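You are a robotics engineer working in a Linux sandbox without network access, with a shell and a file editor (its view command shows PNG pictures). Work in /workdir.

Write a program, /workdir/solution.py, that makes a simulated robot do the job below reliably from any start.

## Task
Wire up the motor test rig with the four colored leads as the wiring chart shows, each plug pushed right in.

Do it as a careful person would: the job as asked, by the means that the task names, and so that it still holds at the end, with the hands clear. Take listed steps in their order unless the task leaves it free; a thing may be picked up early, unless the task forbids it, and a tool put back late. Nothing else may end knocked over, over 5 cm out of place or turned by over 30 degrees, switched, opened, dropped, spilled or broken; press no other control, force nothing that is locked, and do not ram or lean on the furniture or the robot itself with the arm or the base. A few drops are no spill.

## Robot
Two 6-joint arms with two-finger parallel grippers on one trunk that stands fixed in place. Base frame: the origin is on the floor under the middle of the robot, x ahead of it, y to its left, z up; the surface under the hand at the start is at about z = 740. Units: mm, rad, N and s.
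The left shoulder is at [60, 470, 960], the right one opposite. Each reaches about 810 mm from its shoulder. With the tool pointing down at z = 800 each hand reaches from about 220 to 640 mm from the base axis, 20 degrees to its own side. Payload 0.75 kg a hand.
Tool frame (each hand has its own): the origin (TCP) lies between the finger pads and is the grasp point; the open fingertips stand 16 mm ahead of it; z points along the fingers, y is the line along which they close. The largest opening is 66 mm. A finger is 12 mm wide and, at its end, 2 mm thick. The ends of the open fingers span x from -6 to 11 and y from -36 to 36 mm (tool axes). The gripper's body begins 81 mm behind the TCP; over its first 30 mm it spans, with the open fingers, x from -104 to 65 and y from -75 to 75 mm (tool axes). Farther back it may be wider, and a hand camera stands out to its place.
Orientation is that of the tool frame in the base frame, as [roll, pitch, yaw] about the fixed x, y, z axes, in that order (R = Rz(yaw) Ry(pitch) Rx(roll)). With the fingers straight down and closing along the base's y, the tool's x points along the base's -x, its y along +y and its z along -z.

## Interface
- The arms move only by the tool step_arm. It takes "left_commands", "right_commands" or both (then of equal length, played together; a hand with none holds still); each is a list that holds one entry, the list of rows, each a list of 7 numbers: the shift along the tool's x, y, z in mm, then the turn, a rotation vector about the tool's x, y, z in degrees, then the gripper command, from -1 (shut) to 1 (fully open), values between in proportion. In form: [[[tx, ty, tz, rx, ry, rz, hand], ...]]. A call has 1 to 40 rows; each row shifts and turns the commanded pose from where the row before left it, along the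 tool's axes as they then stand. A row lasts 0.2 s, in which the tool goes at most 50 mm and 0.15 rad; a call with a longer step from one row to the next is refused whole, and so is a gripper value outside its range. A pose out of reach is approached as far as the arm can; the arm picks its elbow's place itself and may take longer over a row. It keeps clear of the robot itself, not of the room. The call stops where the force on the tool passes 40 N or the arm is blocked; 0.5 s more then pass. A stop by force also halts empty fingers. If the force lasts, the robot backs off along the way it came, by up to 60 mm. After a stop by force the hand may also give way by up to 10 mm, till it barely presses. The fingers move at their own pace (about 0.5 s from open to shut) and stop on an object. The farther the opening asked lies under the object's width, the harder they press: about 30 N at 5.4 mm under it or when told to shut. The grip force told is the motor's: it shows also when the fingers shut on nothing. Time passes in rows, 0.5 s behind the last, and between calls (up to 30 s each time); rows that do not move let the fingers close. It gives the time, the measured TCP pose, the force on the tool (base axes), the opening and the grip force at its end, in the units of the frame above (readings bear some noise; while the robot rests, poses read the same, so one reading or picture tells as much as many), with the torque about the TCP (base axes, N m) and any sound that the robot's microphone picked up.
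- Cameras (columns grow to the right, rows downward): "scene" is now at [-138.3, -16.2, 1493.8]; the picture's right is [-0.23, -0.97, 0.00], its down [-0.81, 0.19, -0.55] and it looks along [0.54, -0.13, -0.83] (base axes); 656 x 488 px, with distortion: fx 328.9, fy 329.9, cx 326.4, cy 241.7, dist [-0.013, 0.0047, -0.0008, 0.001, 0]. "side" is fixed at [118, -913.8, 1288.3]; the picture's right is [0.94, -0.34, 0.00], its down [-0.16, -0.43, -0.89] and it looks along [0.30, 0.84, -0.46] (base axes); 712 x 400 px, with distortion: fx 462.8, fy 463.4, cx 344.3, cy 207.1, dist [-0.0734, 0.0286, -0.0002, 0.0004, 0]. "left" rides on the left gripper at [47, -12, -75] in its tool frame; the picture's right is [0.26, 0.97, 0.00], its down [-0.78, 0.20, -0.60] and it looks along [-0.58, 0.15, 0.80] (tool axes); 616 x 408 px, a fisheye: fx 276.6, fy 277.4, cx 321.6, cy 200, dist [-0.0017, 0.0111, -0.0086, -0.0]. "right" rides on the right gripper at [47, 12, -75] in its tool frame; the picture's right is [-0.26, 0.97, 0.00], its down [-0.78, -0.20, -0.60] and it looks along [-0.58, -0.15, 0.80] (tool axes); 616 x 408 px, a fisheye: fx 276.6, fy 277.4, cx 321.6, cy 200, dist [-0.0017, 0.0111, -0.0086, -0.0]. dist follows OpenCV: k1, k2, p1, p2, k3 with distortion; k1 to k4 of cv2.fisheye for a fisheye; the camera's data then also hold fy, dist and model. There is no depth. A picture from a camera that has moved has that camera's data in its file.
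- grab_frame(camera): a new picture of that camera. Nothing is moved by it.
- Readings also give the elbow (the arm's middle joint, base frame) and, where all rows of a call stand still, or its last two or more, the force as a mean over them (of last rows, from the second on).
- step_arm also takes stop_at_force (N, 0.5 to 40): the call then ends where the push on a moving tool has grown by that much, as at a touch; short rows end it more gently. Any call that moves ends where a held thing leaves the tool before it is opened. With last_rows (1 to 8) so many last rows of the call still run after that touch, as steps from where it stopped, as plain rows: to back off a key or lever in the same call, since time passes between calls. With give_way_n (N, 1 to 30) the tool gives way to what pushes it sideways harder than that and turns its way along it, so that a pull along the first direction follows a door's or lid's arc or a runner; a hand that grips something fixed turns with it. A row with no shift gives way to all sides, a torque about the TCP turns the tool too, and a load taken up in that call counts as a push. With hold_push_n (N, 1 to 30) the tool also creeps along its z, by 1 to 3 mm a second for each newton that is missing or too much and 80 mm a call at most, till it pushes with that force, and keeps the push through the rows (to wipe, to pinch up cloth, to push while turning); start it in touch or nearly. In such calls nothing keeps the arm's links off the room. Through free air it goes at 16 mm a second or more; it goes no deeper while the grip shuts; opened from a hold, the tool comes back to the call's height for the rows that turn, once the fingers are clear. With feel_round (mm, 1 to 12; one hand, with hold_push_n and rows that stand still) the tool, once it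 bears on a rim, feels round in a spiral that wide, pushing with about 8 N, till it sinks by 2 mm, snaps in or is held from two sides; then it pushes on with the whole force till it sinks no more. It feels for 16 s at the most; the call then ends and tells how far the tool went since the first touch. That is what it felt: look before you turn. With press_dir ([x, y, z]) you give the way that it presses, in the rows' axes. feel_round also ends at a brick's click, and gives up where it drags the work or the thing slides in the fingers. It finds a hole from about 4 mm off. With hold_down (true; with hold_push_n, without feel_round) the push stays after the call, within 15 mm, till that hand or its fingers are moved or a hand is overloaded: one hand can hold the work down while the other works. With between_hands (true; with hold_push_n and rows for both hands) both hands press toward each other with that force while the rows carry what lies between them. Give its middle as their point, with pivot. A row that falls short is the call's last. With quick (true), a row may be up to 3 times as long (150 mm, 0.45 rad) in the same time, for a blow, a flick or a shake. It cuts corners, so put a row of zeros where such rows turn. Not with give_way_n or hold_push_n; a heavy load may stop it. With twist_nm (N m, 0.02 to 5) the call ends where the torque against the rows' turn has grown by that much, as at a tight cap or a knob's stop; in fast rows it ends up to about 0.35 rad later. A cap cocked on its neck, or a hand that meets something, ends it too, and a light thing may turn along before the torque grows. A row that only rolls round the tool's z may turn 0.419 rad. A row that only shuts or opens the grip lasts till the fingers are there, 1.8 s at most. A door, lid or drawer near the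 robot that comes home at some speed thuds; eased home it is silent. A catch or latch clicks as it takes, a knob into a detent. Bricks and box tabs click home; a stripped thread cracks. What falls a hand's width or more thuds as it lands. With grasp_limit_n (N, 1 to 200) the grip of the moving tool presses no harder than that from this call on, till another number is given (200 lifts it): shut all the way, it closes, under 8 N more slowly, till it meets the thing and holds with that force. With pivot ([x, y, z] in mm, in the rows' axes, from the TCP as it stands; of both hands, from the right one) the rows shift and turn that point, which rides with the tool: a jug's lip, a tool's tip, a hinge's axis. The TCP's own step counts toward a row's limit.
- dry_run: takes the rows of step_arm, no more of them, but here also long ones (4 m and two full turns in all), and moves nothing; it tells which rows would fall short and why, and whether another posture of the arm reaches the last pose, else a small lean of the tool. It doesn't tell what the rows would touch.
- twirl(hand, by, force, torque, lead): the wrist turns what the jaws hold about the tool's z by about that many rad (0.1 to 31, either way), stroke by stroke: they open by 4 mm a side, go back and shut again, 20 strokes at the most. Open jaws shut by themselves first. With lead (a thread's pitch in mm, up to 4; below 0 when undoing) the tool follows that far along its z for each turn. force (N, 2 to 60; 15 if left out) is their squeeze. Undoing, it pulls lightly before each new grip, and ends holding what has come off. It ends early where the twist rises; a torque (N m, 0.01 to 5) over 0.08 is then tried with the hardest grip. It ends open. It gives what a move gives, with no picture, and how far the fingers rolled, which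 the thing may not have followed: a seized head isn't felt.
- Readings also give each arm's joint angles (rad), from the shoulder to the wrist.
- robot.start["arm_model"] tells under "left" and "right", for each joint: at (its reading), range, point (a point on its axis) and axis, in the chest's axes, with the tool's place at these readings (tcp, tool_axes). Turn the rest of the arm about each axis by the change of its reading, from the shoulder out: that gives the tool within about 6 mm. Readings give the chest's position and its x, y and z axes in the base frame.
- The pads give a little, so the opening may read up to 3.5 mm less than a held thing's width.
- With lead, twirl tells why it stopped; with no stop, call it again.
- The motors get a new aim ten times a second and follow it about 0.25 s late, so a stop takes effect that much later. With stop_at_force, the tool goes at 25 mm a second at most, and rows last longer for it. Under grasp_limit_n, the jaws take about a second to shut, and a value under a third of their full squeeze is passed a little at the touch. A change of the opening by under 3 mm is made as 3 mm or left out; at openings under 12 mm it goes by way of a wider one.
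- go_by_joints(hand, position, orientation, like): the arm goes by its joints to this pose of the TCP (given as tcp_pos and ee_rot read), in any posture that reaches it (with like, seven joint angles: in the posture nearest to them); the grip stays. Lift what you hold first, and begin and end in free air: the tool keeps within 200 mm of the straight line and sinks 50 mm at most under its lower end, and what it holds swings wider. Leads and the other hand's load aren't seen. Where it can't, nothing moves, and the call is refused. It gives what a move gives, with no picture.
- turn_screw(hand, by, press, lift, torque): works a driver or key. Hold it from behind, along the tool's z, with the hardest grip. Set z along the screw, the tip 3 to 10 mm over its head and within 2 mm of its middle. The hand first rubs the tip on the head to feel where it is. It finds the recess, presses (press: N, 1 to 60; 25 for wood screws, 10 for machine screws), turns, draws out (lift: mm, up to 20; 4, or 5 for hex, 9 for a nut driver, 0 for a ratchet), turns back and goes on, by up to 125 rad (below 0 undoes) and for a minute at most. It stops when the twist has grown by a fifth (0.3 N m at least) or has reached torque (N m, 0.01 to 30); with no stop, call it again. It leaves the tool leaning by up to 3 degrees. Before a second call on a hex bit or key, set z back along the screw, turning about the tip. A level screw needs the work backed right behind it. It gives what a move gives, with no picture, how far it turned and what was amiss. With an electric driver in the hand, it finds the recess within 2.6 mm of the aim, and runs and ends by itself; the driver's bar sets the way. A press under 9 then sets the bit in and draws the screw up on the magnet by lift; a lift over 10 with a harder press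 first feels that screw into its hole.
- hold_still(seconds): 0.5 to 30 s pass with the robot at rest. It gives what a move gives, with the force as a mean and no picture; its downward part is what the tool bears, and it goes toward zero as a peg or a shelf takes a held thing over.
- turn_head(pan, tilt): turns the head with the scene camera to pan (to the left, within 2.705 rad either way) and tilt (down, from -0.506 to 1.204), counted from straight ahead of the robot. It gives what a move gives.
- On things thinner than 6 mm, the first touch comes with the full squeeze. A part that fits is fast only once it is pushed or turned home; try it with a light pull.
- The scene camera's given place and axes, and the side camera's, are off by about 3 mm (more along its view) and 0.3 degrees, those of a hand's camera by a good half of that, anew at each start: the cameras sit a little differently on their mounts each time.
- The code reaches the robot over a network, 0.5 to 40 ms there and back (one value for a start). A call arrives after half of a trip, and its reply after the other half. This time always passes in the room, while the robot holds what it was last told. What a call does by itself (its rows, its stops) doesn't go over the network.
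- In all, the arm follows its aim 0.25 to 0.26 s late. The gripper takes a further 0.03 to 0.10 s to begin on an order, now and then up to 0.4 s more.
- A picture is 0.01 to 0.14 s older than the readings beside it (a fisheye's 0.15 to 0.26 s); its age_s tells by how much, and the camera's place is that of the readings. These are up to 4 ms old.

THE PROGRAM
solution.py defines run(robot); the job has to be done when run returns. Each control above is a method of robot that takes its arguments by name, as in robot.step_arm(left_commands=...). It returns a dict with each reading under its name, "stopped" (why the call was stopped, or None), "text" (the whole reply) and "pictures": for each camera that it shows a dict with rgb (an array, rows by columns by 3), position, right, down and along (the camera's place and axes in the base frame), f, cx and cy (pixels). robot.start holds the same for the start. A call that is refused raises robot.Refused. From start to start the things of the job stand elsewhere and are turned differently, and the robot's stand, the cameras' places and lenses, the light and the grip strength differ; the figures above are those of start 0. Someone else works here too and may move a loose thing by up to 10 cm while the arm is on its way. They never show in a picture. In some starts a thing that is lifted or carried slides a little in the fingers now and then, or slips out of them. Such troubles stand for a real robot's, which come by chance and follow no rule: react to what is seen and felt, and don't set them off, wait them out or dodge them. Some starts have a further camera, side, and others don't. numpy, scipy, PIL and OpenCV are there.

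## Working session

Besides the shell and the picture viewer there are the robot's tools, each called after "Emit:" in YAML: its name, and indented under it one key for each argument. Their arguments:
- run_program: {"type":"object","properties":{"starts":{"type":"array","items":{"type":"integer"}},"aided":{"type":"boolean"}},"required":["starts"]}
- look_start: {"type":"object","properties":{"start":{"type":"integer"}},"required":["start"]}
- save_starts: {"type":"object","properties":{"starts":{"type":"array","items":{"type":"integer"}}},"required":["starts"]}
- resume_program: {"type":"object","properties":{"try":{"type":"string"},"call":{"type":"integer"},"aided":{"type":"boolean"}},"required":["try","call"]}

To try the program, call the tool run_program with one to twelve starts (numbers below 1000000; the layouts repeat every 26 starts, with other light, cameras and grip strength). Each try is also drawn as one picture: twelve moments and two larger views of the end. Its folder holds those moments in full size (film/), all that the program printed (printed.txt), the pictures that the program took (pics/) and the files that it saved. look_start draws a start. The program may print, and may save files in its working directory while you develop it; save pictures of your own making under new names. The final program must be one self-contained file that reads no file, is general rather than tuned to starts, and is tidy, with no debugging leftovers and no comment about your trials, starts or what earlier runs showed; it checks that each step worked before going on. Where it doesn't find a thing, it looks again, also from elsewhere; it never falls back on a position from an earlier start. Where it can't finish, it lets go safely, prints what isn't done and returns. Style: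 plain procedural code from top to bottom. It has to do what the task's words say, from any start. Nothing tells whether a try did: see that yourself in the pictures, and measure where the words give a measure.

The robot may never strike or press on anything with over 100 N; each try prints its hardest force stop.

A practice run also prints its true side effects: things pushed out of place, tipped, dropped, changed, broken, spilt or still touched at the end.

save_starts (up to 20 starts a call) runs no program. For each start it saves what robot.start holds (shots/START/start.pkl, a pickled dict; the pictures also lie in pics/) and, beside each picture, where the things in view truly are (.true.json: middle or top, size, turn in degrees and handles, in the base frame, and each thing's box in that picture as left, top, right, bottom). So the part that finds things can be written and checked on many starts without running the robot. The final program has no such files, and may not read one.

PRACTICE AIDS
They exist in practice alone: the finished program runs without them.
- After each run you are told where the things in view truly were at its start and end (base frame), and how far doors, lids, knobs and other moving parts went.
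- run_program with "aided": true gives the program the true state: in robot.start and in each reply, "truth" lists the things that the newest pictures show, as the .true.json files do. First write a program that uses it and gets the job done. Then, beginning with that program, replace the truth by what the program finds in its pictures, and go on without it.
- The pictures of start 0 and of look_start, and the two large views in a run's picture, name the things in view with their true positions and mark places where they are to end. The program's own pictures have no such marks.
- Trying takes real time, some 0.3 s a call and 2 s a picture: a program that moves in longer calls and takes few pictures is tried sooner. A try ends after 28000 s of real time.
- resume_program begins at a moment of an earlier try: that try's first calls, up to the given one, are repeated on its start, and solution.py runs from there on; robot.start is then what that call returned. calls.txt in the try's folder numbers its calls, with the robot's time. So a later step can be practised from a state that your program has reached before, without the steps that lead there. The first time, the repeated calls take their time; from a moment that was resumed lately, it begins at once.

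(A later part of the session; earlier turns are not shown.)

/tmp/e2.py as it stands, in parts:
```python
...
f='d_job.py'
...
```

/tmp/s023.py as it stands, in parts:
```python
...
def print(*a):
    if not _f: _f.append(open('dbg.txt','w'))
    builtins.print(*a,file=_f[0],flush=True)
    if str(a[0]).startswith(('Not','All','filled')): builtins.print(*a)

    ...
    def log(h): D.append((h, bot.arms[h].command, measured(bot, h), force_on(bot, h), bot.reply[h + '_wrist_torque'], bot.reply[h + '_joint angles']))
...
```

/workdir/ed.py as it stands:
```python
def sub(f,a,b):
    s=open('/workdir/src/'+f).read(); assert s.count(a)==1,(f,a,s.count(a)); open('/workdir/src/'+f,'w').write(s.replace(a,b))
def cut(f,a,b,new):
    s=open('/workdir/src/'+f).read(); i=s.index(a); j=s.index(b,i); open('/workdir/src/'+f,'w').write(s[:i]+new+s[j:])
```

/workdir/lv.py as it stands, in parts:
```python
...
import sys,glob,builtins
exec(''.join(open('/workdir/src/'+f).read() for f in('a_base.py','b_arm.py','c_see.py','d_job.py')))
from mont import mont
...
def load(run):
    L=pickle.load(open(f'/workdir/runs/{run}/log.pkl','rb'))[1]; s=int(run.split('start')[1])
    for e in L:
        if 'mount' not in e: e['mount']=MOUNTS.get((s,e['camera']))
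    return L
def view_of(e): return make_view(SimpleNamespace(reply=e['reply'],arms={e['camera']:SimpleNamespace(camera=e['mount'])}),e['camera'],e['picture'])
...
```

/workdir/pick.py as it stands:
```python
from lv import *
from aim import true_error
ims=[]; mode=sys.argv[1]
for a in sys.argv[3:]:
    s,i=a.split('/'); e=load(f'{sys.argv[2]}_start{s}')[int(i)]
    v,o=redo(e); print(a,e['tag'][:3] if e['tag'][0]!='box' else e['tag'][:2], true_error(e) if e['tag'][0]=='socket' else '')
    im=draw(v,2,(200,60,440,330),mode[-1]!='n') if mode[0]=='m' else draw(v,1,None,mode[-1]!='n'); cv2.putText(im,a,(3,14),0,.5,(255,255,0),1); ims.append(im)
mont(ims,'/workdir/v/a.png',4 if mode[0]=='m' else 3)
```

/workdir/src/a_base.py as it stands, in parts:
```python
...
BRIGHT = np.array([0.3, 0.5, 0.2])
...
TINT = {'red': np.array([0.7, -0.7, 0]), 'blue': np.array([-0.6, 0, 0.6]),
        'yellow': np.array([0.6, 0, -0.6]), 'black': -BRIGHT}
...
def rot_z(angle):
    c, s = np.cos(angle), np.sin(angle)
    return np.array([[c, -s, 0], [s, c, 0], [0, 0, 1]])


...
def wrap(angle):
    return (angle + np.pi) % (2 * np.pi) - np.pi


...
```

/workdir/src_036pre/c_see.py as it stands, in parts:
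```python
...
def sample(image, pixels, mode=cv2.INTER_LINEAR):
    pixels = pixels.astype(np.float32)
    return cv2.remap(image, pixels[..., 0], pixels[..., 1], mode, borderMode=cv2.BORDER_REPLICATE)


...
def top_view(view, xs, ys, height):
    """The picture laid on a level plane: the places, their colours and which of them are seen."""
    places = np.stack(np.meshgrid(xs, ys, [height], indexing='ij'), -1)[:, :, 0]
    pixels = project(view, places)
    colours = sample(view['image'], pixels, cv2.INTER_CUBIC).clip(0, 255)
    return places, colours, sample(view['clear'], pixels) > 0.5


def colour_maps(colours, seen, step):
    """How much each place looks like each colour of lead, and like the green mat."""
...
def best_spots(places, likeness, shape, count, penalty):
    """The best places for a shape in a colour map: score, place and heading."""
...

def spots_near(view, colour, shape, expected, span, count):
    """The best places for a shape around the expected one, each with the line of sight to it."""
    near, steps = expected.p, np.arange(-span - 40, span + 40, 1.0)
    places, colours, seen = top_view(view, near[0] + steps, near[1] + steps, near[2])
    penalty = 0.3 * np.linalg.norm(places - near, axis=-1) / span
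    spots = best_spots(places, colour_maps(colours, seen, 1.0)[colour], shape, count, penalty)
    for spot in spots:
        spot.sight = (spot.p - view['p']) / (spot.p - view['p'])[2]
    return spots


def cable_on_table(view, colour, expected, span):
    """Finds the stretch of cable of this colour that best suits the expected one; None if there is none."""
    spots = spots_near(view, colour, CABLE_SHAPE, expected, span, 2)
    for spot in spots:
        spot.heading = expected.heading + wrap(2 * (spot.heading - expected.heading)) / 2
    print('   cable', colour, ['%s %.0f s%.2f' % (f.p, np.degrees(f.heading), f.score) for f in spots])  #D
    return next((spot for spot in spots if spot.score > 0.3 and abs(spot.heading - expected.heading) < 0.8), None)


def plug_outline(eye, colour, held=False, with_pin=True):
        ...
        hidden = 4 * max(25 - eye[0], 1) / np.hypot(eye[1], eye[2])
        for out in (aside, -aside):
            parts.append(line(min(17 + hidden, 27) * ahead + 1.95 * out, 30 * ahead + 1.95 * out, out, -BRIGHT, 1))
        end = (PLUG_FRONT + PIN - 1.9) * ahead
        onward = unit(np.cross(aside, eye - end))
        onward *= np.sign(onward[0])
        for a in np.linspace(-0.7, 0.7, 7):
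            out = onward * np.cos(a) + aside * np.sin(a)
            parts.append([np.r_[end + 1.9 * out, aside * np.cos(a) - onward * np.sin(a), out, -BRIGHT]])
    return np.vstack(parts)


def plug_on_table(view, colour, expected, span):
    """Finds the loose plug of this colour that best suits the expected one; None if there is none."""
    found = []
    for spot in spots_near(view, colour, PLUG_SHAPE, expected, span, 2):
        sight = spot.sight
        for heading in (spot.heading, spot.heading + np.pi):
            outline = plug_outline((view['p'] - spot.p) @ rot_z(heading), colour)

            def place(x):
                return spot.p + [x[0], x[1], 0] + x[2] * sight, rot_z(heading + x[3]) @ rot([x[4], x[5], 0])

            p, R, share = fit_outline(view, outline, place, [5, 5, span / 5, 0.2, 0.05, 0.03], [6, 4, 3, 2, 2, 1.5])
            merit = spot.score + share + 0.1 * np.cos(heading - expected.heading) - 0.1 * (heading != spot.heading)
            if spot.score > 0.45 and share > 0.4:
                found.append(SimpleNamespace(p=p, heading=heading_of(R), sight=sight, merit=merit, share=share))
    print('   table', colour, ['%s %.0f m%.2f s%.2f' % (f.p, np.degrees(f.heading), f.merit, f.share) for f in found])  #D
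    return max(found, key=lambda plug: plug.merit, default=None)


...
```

```bash
cd /workdir; python - <<'E'
from ed import *
sub('c_see.py',"""            parts.append([np.r_[end + 1.9 * out, aside * np.cos(a) - onward * np.sin(a), out, -BRIGHT]])
    return np.vstack(parts)""","""            parts.append([np.r_[end + 1.9 * out, aside * np.cos(a) - onward * np.sin(a), out, -BRIGHT]])
    outline = np.vstack(parts)
    if held and colour != 'black':   # its rear lies in the hand's shadow
        outline[outline[:, 0] < -12, 9:] -= BRIGHT
    return outline""")
E
python lv.py 035_start7 | tr ' ' '\n' | sed -n 84,93p | tr '\n' ' '; python pick.py f 035 7/86 7/87 7/88 7/89 7/90 7/93 | cut -c1-200
```

```text
83:near 84:survey 85:hover 86:hover 87:near 88:near 89:box 90:socket 91:socket 92:socket    table black ['[342.1  30.8 749.5] 61 m1.37 s0.46', '[342.6  31.2 750. ] -115 m1.63 s0.62']
7/86 ('hover', 'black', namespace(p=array([329.2,  25.8, 745.5]), heading=np.float64(-2.0649358725764735), sight=array([-0.2, -0.5,  1. ]), merit=np.float64(0.9163990379633314), share=np.float64(0.590
   table black ['[341.4  27.1 750.3] -112 m1.63 s0.49', '[342.3  29.3 750.8] 66 m1.26 s0.43']
7/87 ('near', 'black', namespace(p=array([342.6,  31.2, 750. ]), heading=np.float64(-2.003957440905105), sight=array([0.2, 0.7, 1. ]), merit=np.float64(1.6272601169888312), share=np.float64(0.61623581
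   table black ['[343.   28.3 748.1] -112 m1.61 s0.45', '[343.5  29.6 750.9] 72 m1.27 s0.41']
7/88 ('near', 'black', namespace(p=array([341.4,  27.1, 750.3]), heading=np.float64(-1.954599408912596), sight=array([0.3, 1. , 1. ]), merit=np.float64(1.625596284834445), share=np.float64(0.490913528
7/89 ('box', ('supply', '-')) 
7/90 ('socket', 'black', ('supply', '-')) (array([-94.7, -26.8,   4.6]), -2.0, 3)
7/93 ('socket', 'black', ('supply', '-')) (array([-16.3,  -0.2, -11.3]), -2.0, -16)
```

View /workdir/v/a.png

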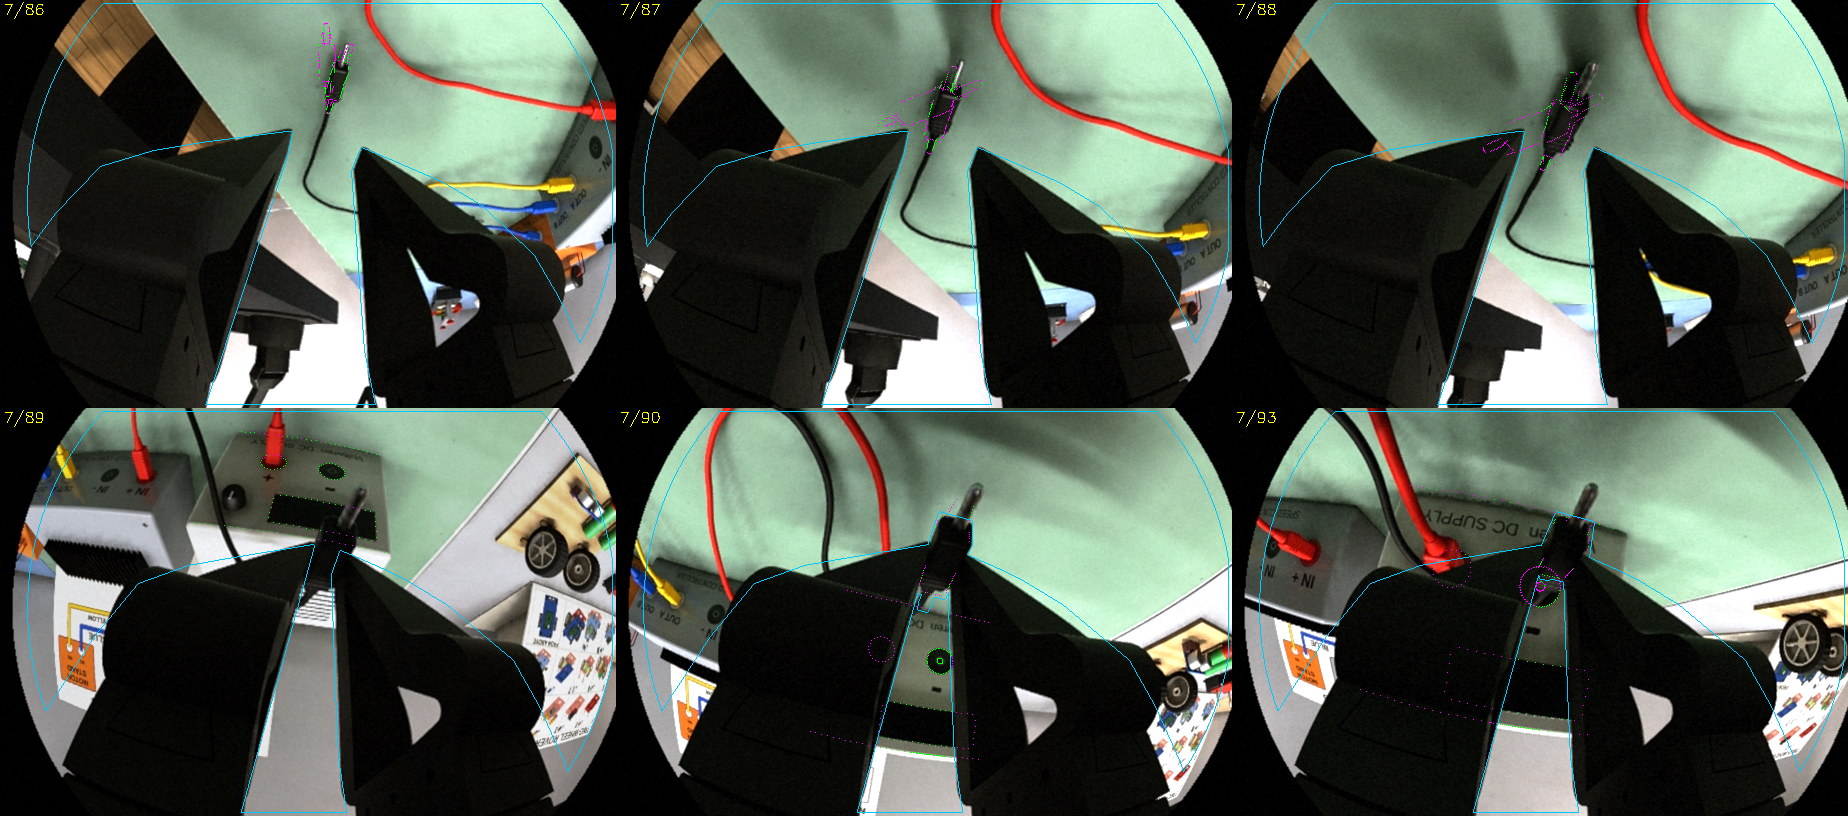

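```bash
cd /workdir; cat > tail.py <<'E'
from lv import *
import lv, io, contextlib, multiprocessing as mp
def tail(view, colour, p, heading):
    steps=np.arange(-70,70,1.0)
    places, colours, seen = top_view(view, p[0] + steps, p[1] + steps, p[2]-3)
    m=colour_maps(colours, seen, 1.0)[colour]
    out=[]
    for h in (heading+np.pi, heading):
        a=h+np.linspace(-0.35,0.35,29)
        pts=np.array([[[70+r*np.sin(x),70+r*np.cos(x)] for x in a] for r in (37,41,45,49,53)])
        out.append(sample(m,pts).max(1).mean())
    return out
def one(f):
    out=[]
    for i,e in enumerate(load(f[5:-8])):
        t=e['tag']
        if t[0] not in('hover','near'): continue
        v=view_of(e)
        with contextlib.redirect_stdout(io.StringIO()): o=lv.plug_on_table(v,t[1],t[2],50 if t[0]=='hover' else 20)
        if o is None: continue
        out.append((f[5:8]+'/'+f[14:-8]+'/%d'%i,t[0],t[1],o.merit,o.share,wrap(o.heading-t[2].heading),*tail(v,t[1],o.p,o.heading)))
    return out
if __name__=='__main__':
    with mp.Pool(2) as P: R=sum(P.map(one,sorted(glob.glob('runs/035*/log.pkl'))),[])
    for c in TINT:
        d=np.array([r[6]-r[7] for r in R if r[2]==c]); print(c,len(d),np.round(np.percentile(d,[1,5,10,25,50]),2).tolist())
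    for r in R:
        if r[6]-r[7]<0.15: print(r[0],r[1],r[2],'m%.2f s%.2f dh%.1f behind %.2f ahead %.2f'%r[3:])
E
time python tail.py
```

```text
red 86 [-0.66, 0.67, 0.98, 1.0, 1.0]
blue 83 [-0.0, 0.0, 0.97, 1.0, 1.0]
yellow 119 [0.94, 0.99, 1.0, 1.0, 1.0]
black 138 [-0.51, 0.31, 0.61, 0.85, 1.0]
035/0/32 hover red m1.64 s0.59 dh0.5 behind 0.00 ahead 0.60
035/0/33 hover red m1.70 s0.63 dh-0.0 behind 0.00 ahead 0.66
035/0/34 near red m1.63 s0.58 dh0.0 behind 0.00 ahead 0.67
035/0/35 near red m1.64 s0.57 dh-0.0 behind 0.00 ahead 0.64
035/3/10 hover blue m1.97 s0.83 dh-0.1 behind 1.00 ahead 1.00
035/3/11 near blue m1.62 s0.57 dh0.0 behind 1.00 ahead 1.00
035/3/12 near blue m1.18 s0.41 dh3.1 behind 1.00 ahead 1.00
035/3/14 hover blue m1.97 s0.82 dh-0.1 behind 1.00 ahead 1.00
035/3/15 near blue m1.57 s0.48 dh0.0 behind 1.00 ahead 1.00
035/3/40 hover blue m2.03 s0.95 dh0.0 behind 1.00 ahead 1.00
035/3/41 near blue m2.18 s0.97 dh0.0 behind 1.00 ahead 1.00
035/3/42 near blue m2.17 s0.86 dh0.0 behind 1.00 ahead 1.00
035/7/85 hover black m0.92 s0.59 dh-3.1 behind 0.03 ahead 0.61
035/7/86 hover black m1.63 s0.62 dh0.1 behind 0.00 ahead 1.00
035/7/87 near black m1.63 s0.49 dh0.0 behind 0.60 ahead 1.00
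035/7/88 near black m1.61 s0.45 dh0.0 behind 0.84 ahead 1.00
real	0m57.476s
user	1m38.920s
sys	0m3.397s
```

```bash
cd /workdir; python - <<'E'
from ed import *
cut('c_see.py','def spots_near(','def cable_on_table','''def spots_near(view, colour, shape, expected, span, count):
    """The best places for a shape around the expected one, with the line of sight and the cable behind and ahead."""
    near, steps = expected.p, np.arange(-span - 55, span + 55, 1.0)
    places, colours, seen = top_view(view, near[0] + steps, near[1] + steps, near[2])
    likeness = colour_maps(colours, seen, 1.0)[colour]
    spots = best_spots(places, likeness, shape, count, 0.3 * np.linalg.norm(places - near, axis=-1) / span)
    for spot in spots:
        spot.sight = (spot.p - view['p']) / (spot.p - view['p'])[2]
        angles = spot.heading + np.linspace(-0.35, 0.35, 29)
        fan = np.multiply.outer(range(37, 54, 4), np.stack([np.sin(angles), np.cos(angles)], 1))
        spot.tails = [sample(likeness, spot.cell[::-1] + side * fan).max(1).mean() for side in (-1, 1)]
    return spots


''')
sub('c_see.py',"for heading in (spot.heading, spot.heading + np.pi):","for heading, tail in zip((spot.heading, spot.heading + np.pi), spot.tails):")
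sub('c_see.py',"merit = spot.score + share + 0.1 * np.cos(heading - expected.heading) - 0.1 * (heading != spot.heading)",
"merit = spot.score + share + 0.7 * tail + 0.1 * np.cos(heading - expected.heading)\n            merit -= 0.1 * (heading != spot.heading)")
E
python tail.py;  python pick.py f 035 0/32 0/34 0/35 7/85 7/87 7/88 | cut -c1-120
```

```text
red 86 [0.44, 0.8, 0.98, 1.0, 1.0]
blue 83 [-0.0, 0.0, 0.97, 1.0, 1.0]
yellow 119 [0.94, 0.99, 1.0, 1.0, 1.0]
black 138 [-0.31, 0.44, 0.62, 0.87, 1.0]
035/0/35 near red m1.64 s0.57 dh-0.0 behind 0.00 ahead 0.64
035/3/10 hover blue m2.67 s0.83 dh-0.1 behind 1.00 ahead 1.00
035/3/11 near blue m2.32 s0.57 dh0.0 behind 1.00 ahead 1.00
035/3/12 near blue m1.88 s0.41 dh3.1 behind 1.00 ahead 1.00
035/3/14 hover blue m2.67 s0.82 dh-0.1 behind 1.00 ahead 1.00
035/3/15 near blue m2.27 s0.48 dh0.0 behind 1.00 ahead 1.00
035/3/40 hover blue m2.73 s0.95 dh0.0 behind 1.00 ahead 1.00
035/3/41 near blue m2.88 s0.97 dh0.0 behind 1.00 ahead 1.00
035/3/42 near blue m2.87 s0.86 dh0.0 behind 1.00 ahead 1.00
035/7/85 hover black m0.99 s0.59 dh-3.1 behind 0.03 ahead 0.61
035/7/87 near black m2.10 s0.49 dh0.0 behind 0.60 ahead 1.00
035/7/88 near black m2.24 s0.45 dh0.0 behind 0.84 ahead 1.00
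   table red ['[ 375.8 -123.4  744.5] 29 m1.93 s0.52', '[ 375.2 -124.4  742.4] -154 m1.64 s0.59', '[ 361.9 -112.3  750.5
0/32 ('hover', 'red', namespace(score=np.float32(0.984342), p=array([ 364. , -120. ,  745.5]), heading=np.float64(-3.141
   table red ['[ 381.1 -130.1  750.6] 28 m1.80 s0.43', '[ 381.6 -131.5  749.2] -155 m1.63 s0.58']
0/34 ('near', 'red', namespace(p=array([ 379.2, -128.6,  750.1]), heading=np.float64(-2.716126515824988), sight=array([0
   table red ['[ 383.1 -132.8  747. ] -156 m1.64 s0.57']
0/35 ('near', 'red', namespace(p=array([ 381.6, -131.5,  749.2]), heading=np.float64(-2.7115870744698083), sight=array([
   table black ['[329.2  25.8 747.4] -118 m0.99 s0.59']
7/85 ('hover', 'black', namespace(score=np.float32(1.1732321), p=array([346. ,  42. , 745.5]), heading=np.float64(1.0471
   table black ['[341.4  27.1 750.3] -112 m2.10 s0.49', '[342.3  29.3 750.8] 66 m1.96 s0.43']
7/87 ('near', 'black', namespace(p=array([342.6,  31.2, 750. ]), heading=np.float64(-2.003957440905105), sight=array([0.
   table black ['[343.   28.3 748.1] -112 m2.24 s0.45', '[343.5  29.6 750.9] 72 m1.96 s0.41']
7/88 ('near', 'black', namespace(p=array([341.4,  27.1, 750.3]), heading=np.float64(-1.954599408912596), sight=array([0.
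```

View /workdir/v/a.png

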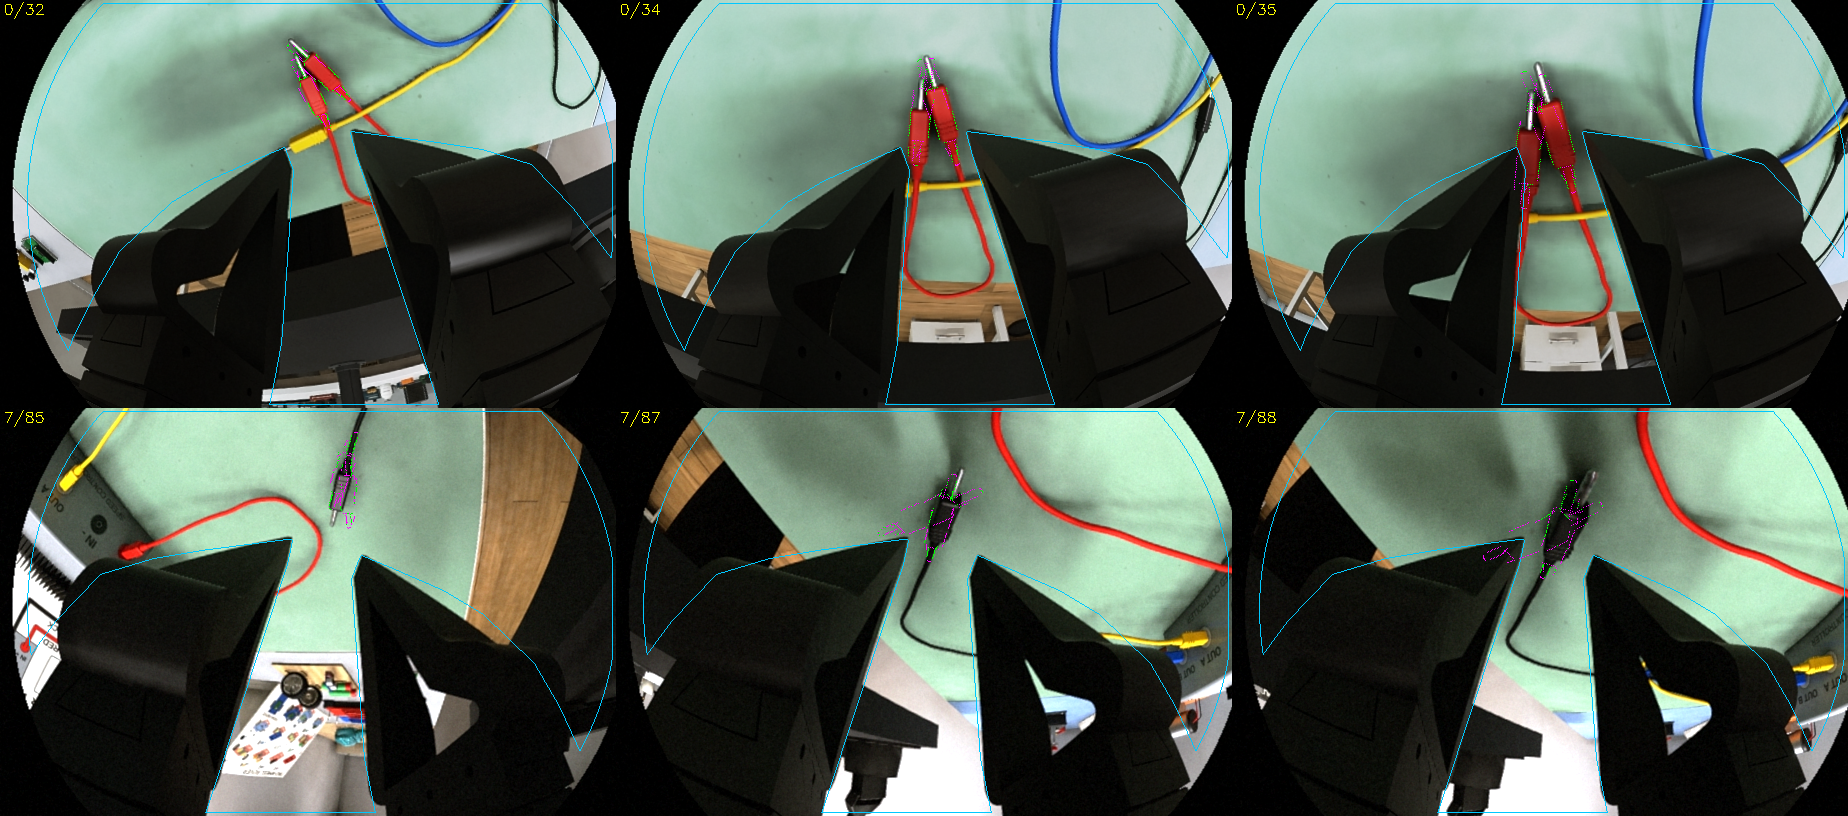

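```bash
cd /workdir; python - <<'E'
from ed import *
sub('c_see.py',"merit = spot.score + share + 0.7 * tail + 0.1 * np.cos(heading - expected.heading)\n            merit -= 0.1 * (heading != spot.heading)",
"merit = spot.score + share + 0.7 * tail + 5 / span * np.cos(heading - expected.heading)")
sub('c_see.py',"if spot.score > 0.45 and share > 0.4:","if spot.score > 0.45 and share > 0.4 and tail > max(spot.tails) - 0.45:")
E
cat > /tmp/t2.py <<'E'
from lv import *
import lv, io, contextlib, multiprocessing as mp
_po=lv.plug_outline
def one(f):
    out=[]
    for i,e in enumerate(load(f[5:-8])):
        t=e['tag']
        if t[0] not in('hover','near'): continue
        r=[]
        for pin in (True,False):
            lv.plug_outline=lambda eye,c: _po(eye,c,with_pin=pin)
            with contextlib.redirect_stdout(io.StringIO()): r.append(lv.plug_on_table(view_of(e),t[1],t[2],50 if t[0]=='hover' else 20))
        out.append((f[5:8]+'/'+f[14:-8]+'/%d'%i,t[0],t[1],t[2],*r))
    return out
with mp.Pool(2) as P: R=sum(P.map(one,sorted(glob.glob('runs/035*/log.pkl'))),[])
pickle.dump(R,open('/tmp/t2.pkl','wb'))
for c in TINT:
    B=[r for r in R if r[2]==c and r[4] and r[5]]
    print(c,len(B),'share',np.round(np.percentile([r[4].share for r in B],[5,25,50]),2).tolist(),np.round(np.percentile([r[5].share for r in B],[5,25,50]),2).tolist(),
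      'd along/aside/z p90',np.percentile(np.abs([(r[4].p-r[5].p)@rot_z(r[4].heading) for r in B]),90,axis=0),'dh p90 %.1f'%np.percentile(np.abs([np.degrees(wrap(r[4].heading-r[5].heading)) for r in B]),90))
    for k in (4,5):
        N=[r for r in R if r[2]==c and r[1]=='near' and r[k]]
        print('   step-to-step',k,np.percentile(np.abs([(r[k].p-r[3].p)@rot_z(r[k].heading) for r in N]),80,axis=0),'%.1f'%np.percentile(np.abs([np.degrees(wrap(r[k].heading-r[3].heading)) for r in N]),80))
f=lambda o:'none' if o is None else '%s %.0f s%.2f'%(o.p,np.degrees(o.heading),o.share)
for r in R:
    if not r[4] or not r[5] or abs(wrap(r[4].heading-r[5].heading))>.15 or np.linalg.norm(r[4].p-r[5].p)>6: print(*r[:3],'%.0f'%np.degrees(r[3].heading),'|',f(r[4]),'|',f(r[5]))
E
time python - < /tmp/t2.py
```

```text
red 85 share [0.67, 0.86, 0.92] [0.76, 0.92, 0.96] d along/aside/z p90 [0.8 0.2 1. ] dh p90 0.5
   step-to-step 4 [3.5 2.1 1.5] 0.4
   step-to-step 5 [3.5 2.  1.9] 0.4
blue 83 share [0.73, 0.85, 0.95] [0.73, 0.91, 0.95] d along/aside/z p90 [1.3 0.3 1.2] dh p90 0.7
   step-to-step 4 [4.1 1.7 1.6] 0.5
   step-to-step 5 [4.  1.8 1.7] 0.5
yellow 119 share [0.65, 0.84, 0.92] [0.73, 0.93, 0.98] d along/aside/z p90 [1.4 0.4 1.3] dh p90 0.6
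   step-to-step 4 [2.7 1.8 1.7] 0.5
   step-to-step 5 [2.9 1.8 2. ] 0.5
black 135 share [0.48, 0.82, 0.91] [0.59, 0.91, 0.96] d along/aside/z p90 [1.2 0.6 2. ] dh p90 1.9
   step-to-step 4 [2.5 2.2 1.5] 0.7
   step-to-step 5 [2.5 2.4 1.7] 0.7
035/0/32 hover red -180 | [ 361.9 -112.3  750.5] 8 s0.50 | [ 358.9 -112.8  743.4] 6 s0.89
035/0/35 near red -155 | none | [ 381.9 -133.2  745.3] 24 s1.00
035/0/37 hover yellow 100 | [336.9 -96.4 751.7] 101 s0.89 | [336.6 -91.7 747.1] 102 s0.93
035/1/40 near blue -21 | [ 382.5 -161.3  738.7] -20 s0.83 | [ 378.  -158.5  742.4] -21 s0.75
035/12/58 near black -106 | [321.  -34.8 765.2] -104 s0.88 | [320.1 -41.2 760.1] -102 s0.60
035/15/67 hover black -120 | [281.8  80.8 741.7] -125 s0.62 | [286.1  88.4 751.6] -125 s0.75
035/21/68 near yellow 94 | [ 292.4 -149.7  738.1] 95 s0.82 | [ 291.9 -154.6  741.5] 94 s0.78
035/21/90 hover black 30 | [348.7  12.  753.5] 36 s0.75 | [350.4  13.1 746.2] 36 s1.00
035/23/58 near black -127 | [293.9 110.7 749. ] -127 s0.44 | none
035/3/12 near blue -3 | [425.5 -55.  746. ] 174 s0.41 | [419.4 -54.4 746.8] -3 s0.98
035/3/14 hover blue 0 | [424.2 -58.5 745.8] -4 s0.82 | [430.3 -59.3 743. ] -2 s0.69
035/3/16 near blue -2 | none | [421.3 -54.7 745. ] -4 s0.91
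035/4/95 hover yellow 0 | [276.3 504.4 745.2] 176 s0.58 | [297.4 514.7 745.9] -6 s0.40
035/4/96 hover yellow 176 | none | none
035/6/71 hover black 95 | none | none
035/7/65 near yellow 87 | [331.8 -72.2 748.9] 87 s0.74 | [333.7 -65.4 743.9] 87 s0.84
035/7/85 hover black 60 | none | [334.1  39.8 742.6] 65 s0.86
035/9/94 near black 10 | none | [ 358.9 -254.4  747.3] 6 s0.57
035/9/98 near black 10 | none | [ 359.3 -254.   749.2] 7 s0.45
035/9/102 near black 10 | [ 358.6 -252.7  747.6] 10 s0.43 | none
035/9/117 hover black -110 | [257.8 103.4 747.3] -107 s0.73 | [259.6 111.2 755.7] -109 s0.78
real	1m50.636s
user	3m1.131s
sys	0m5.480s
```

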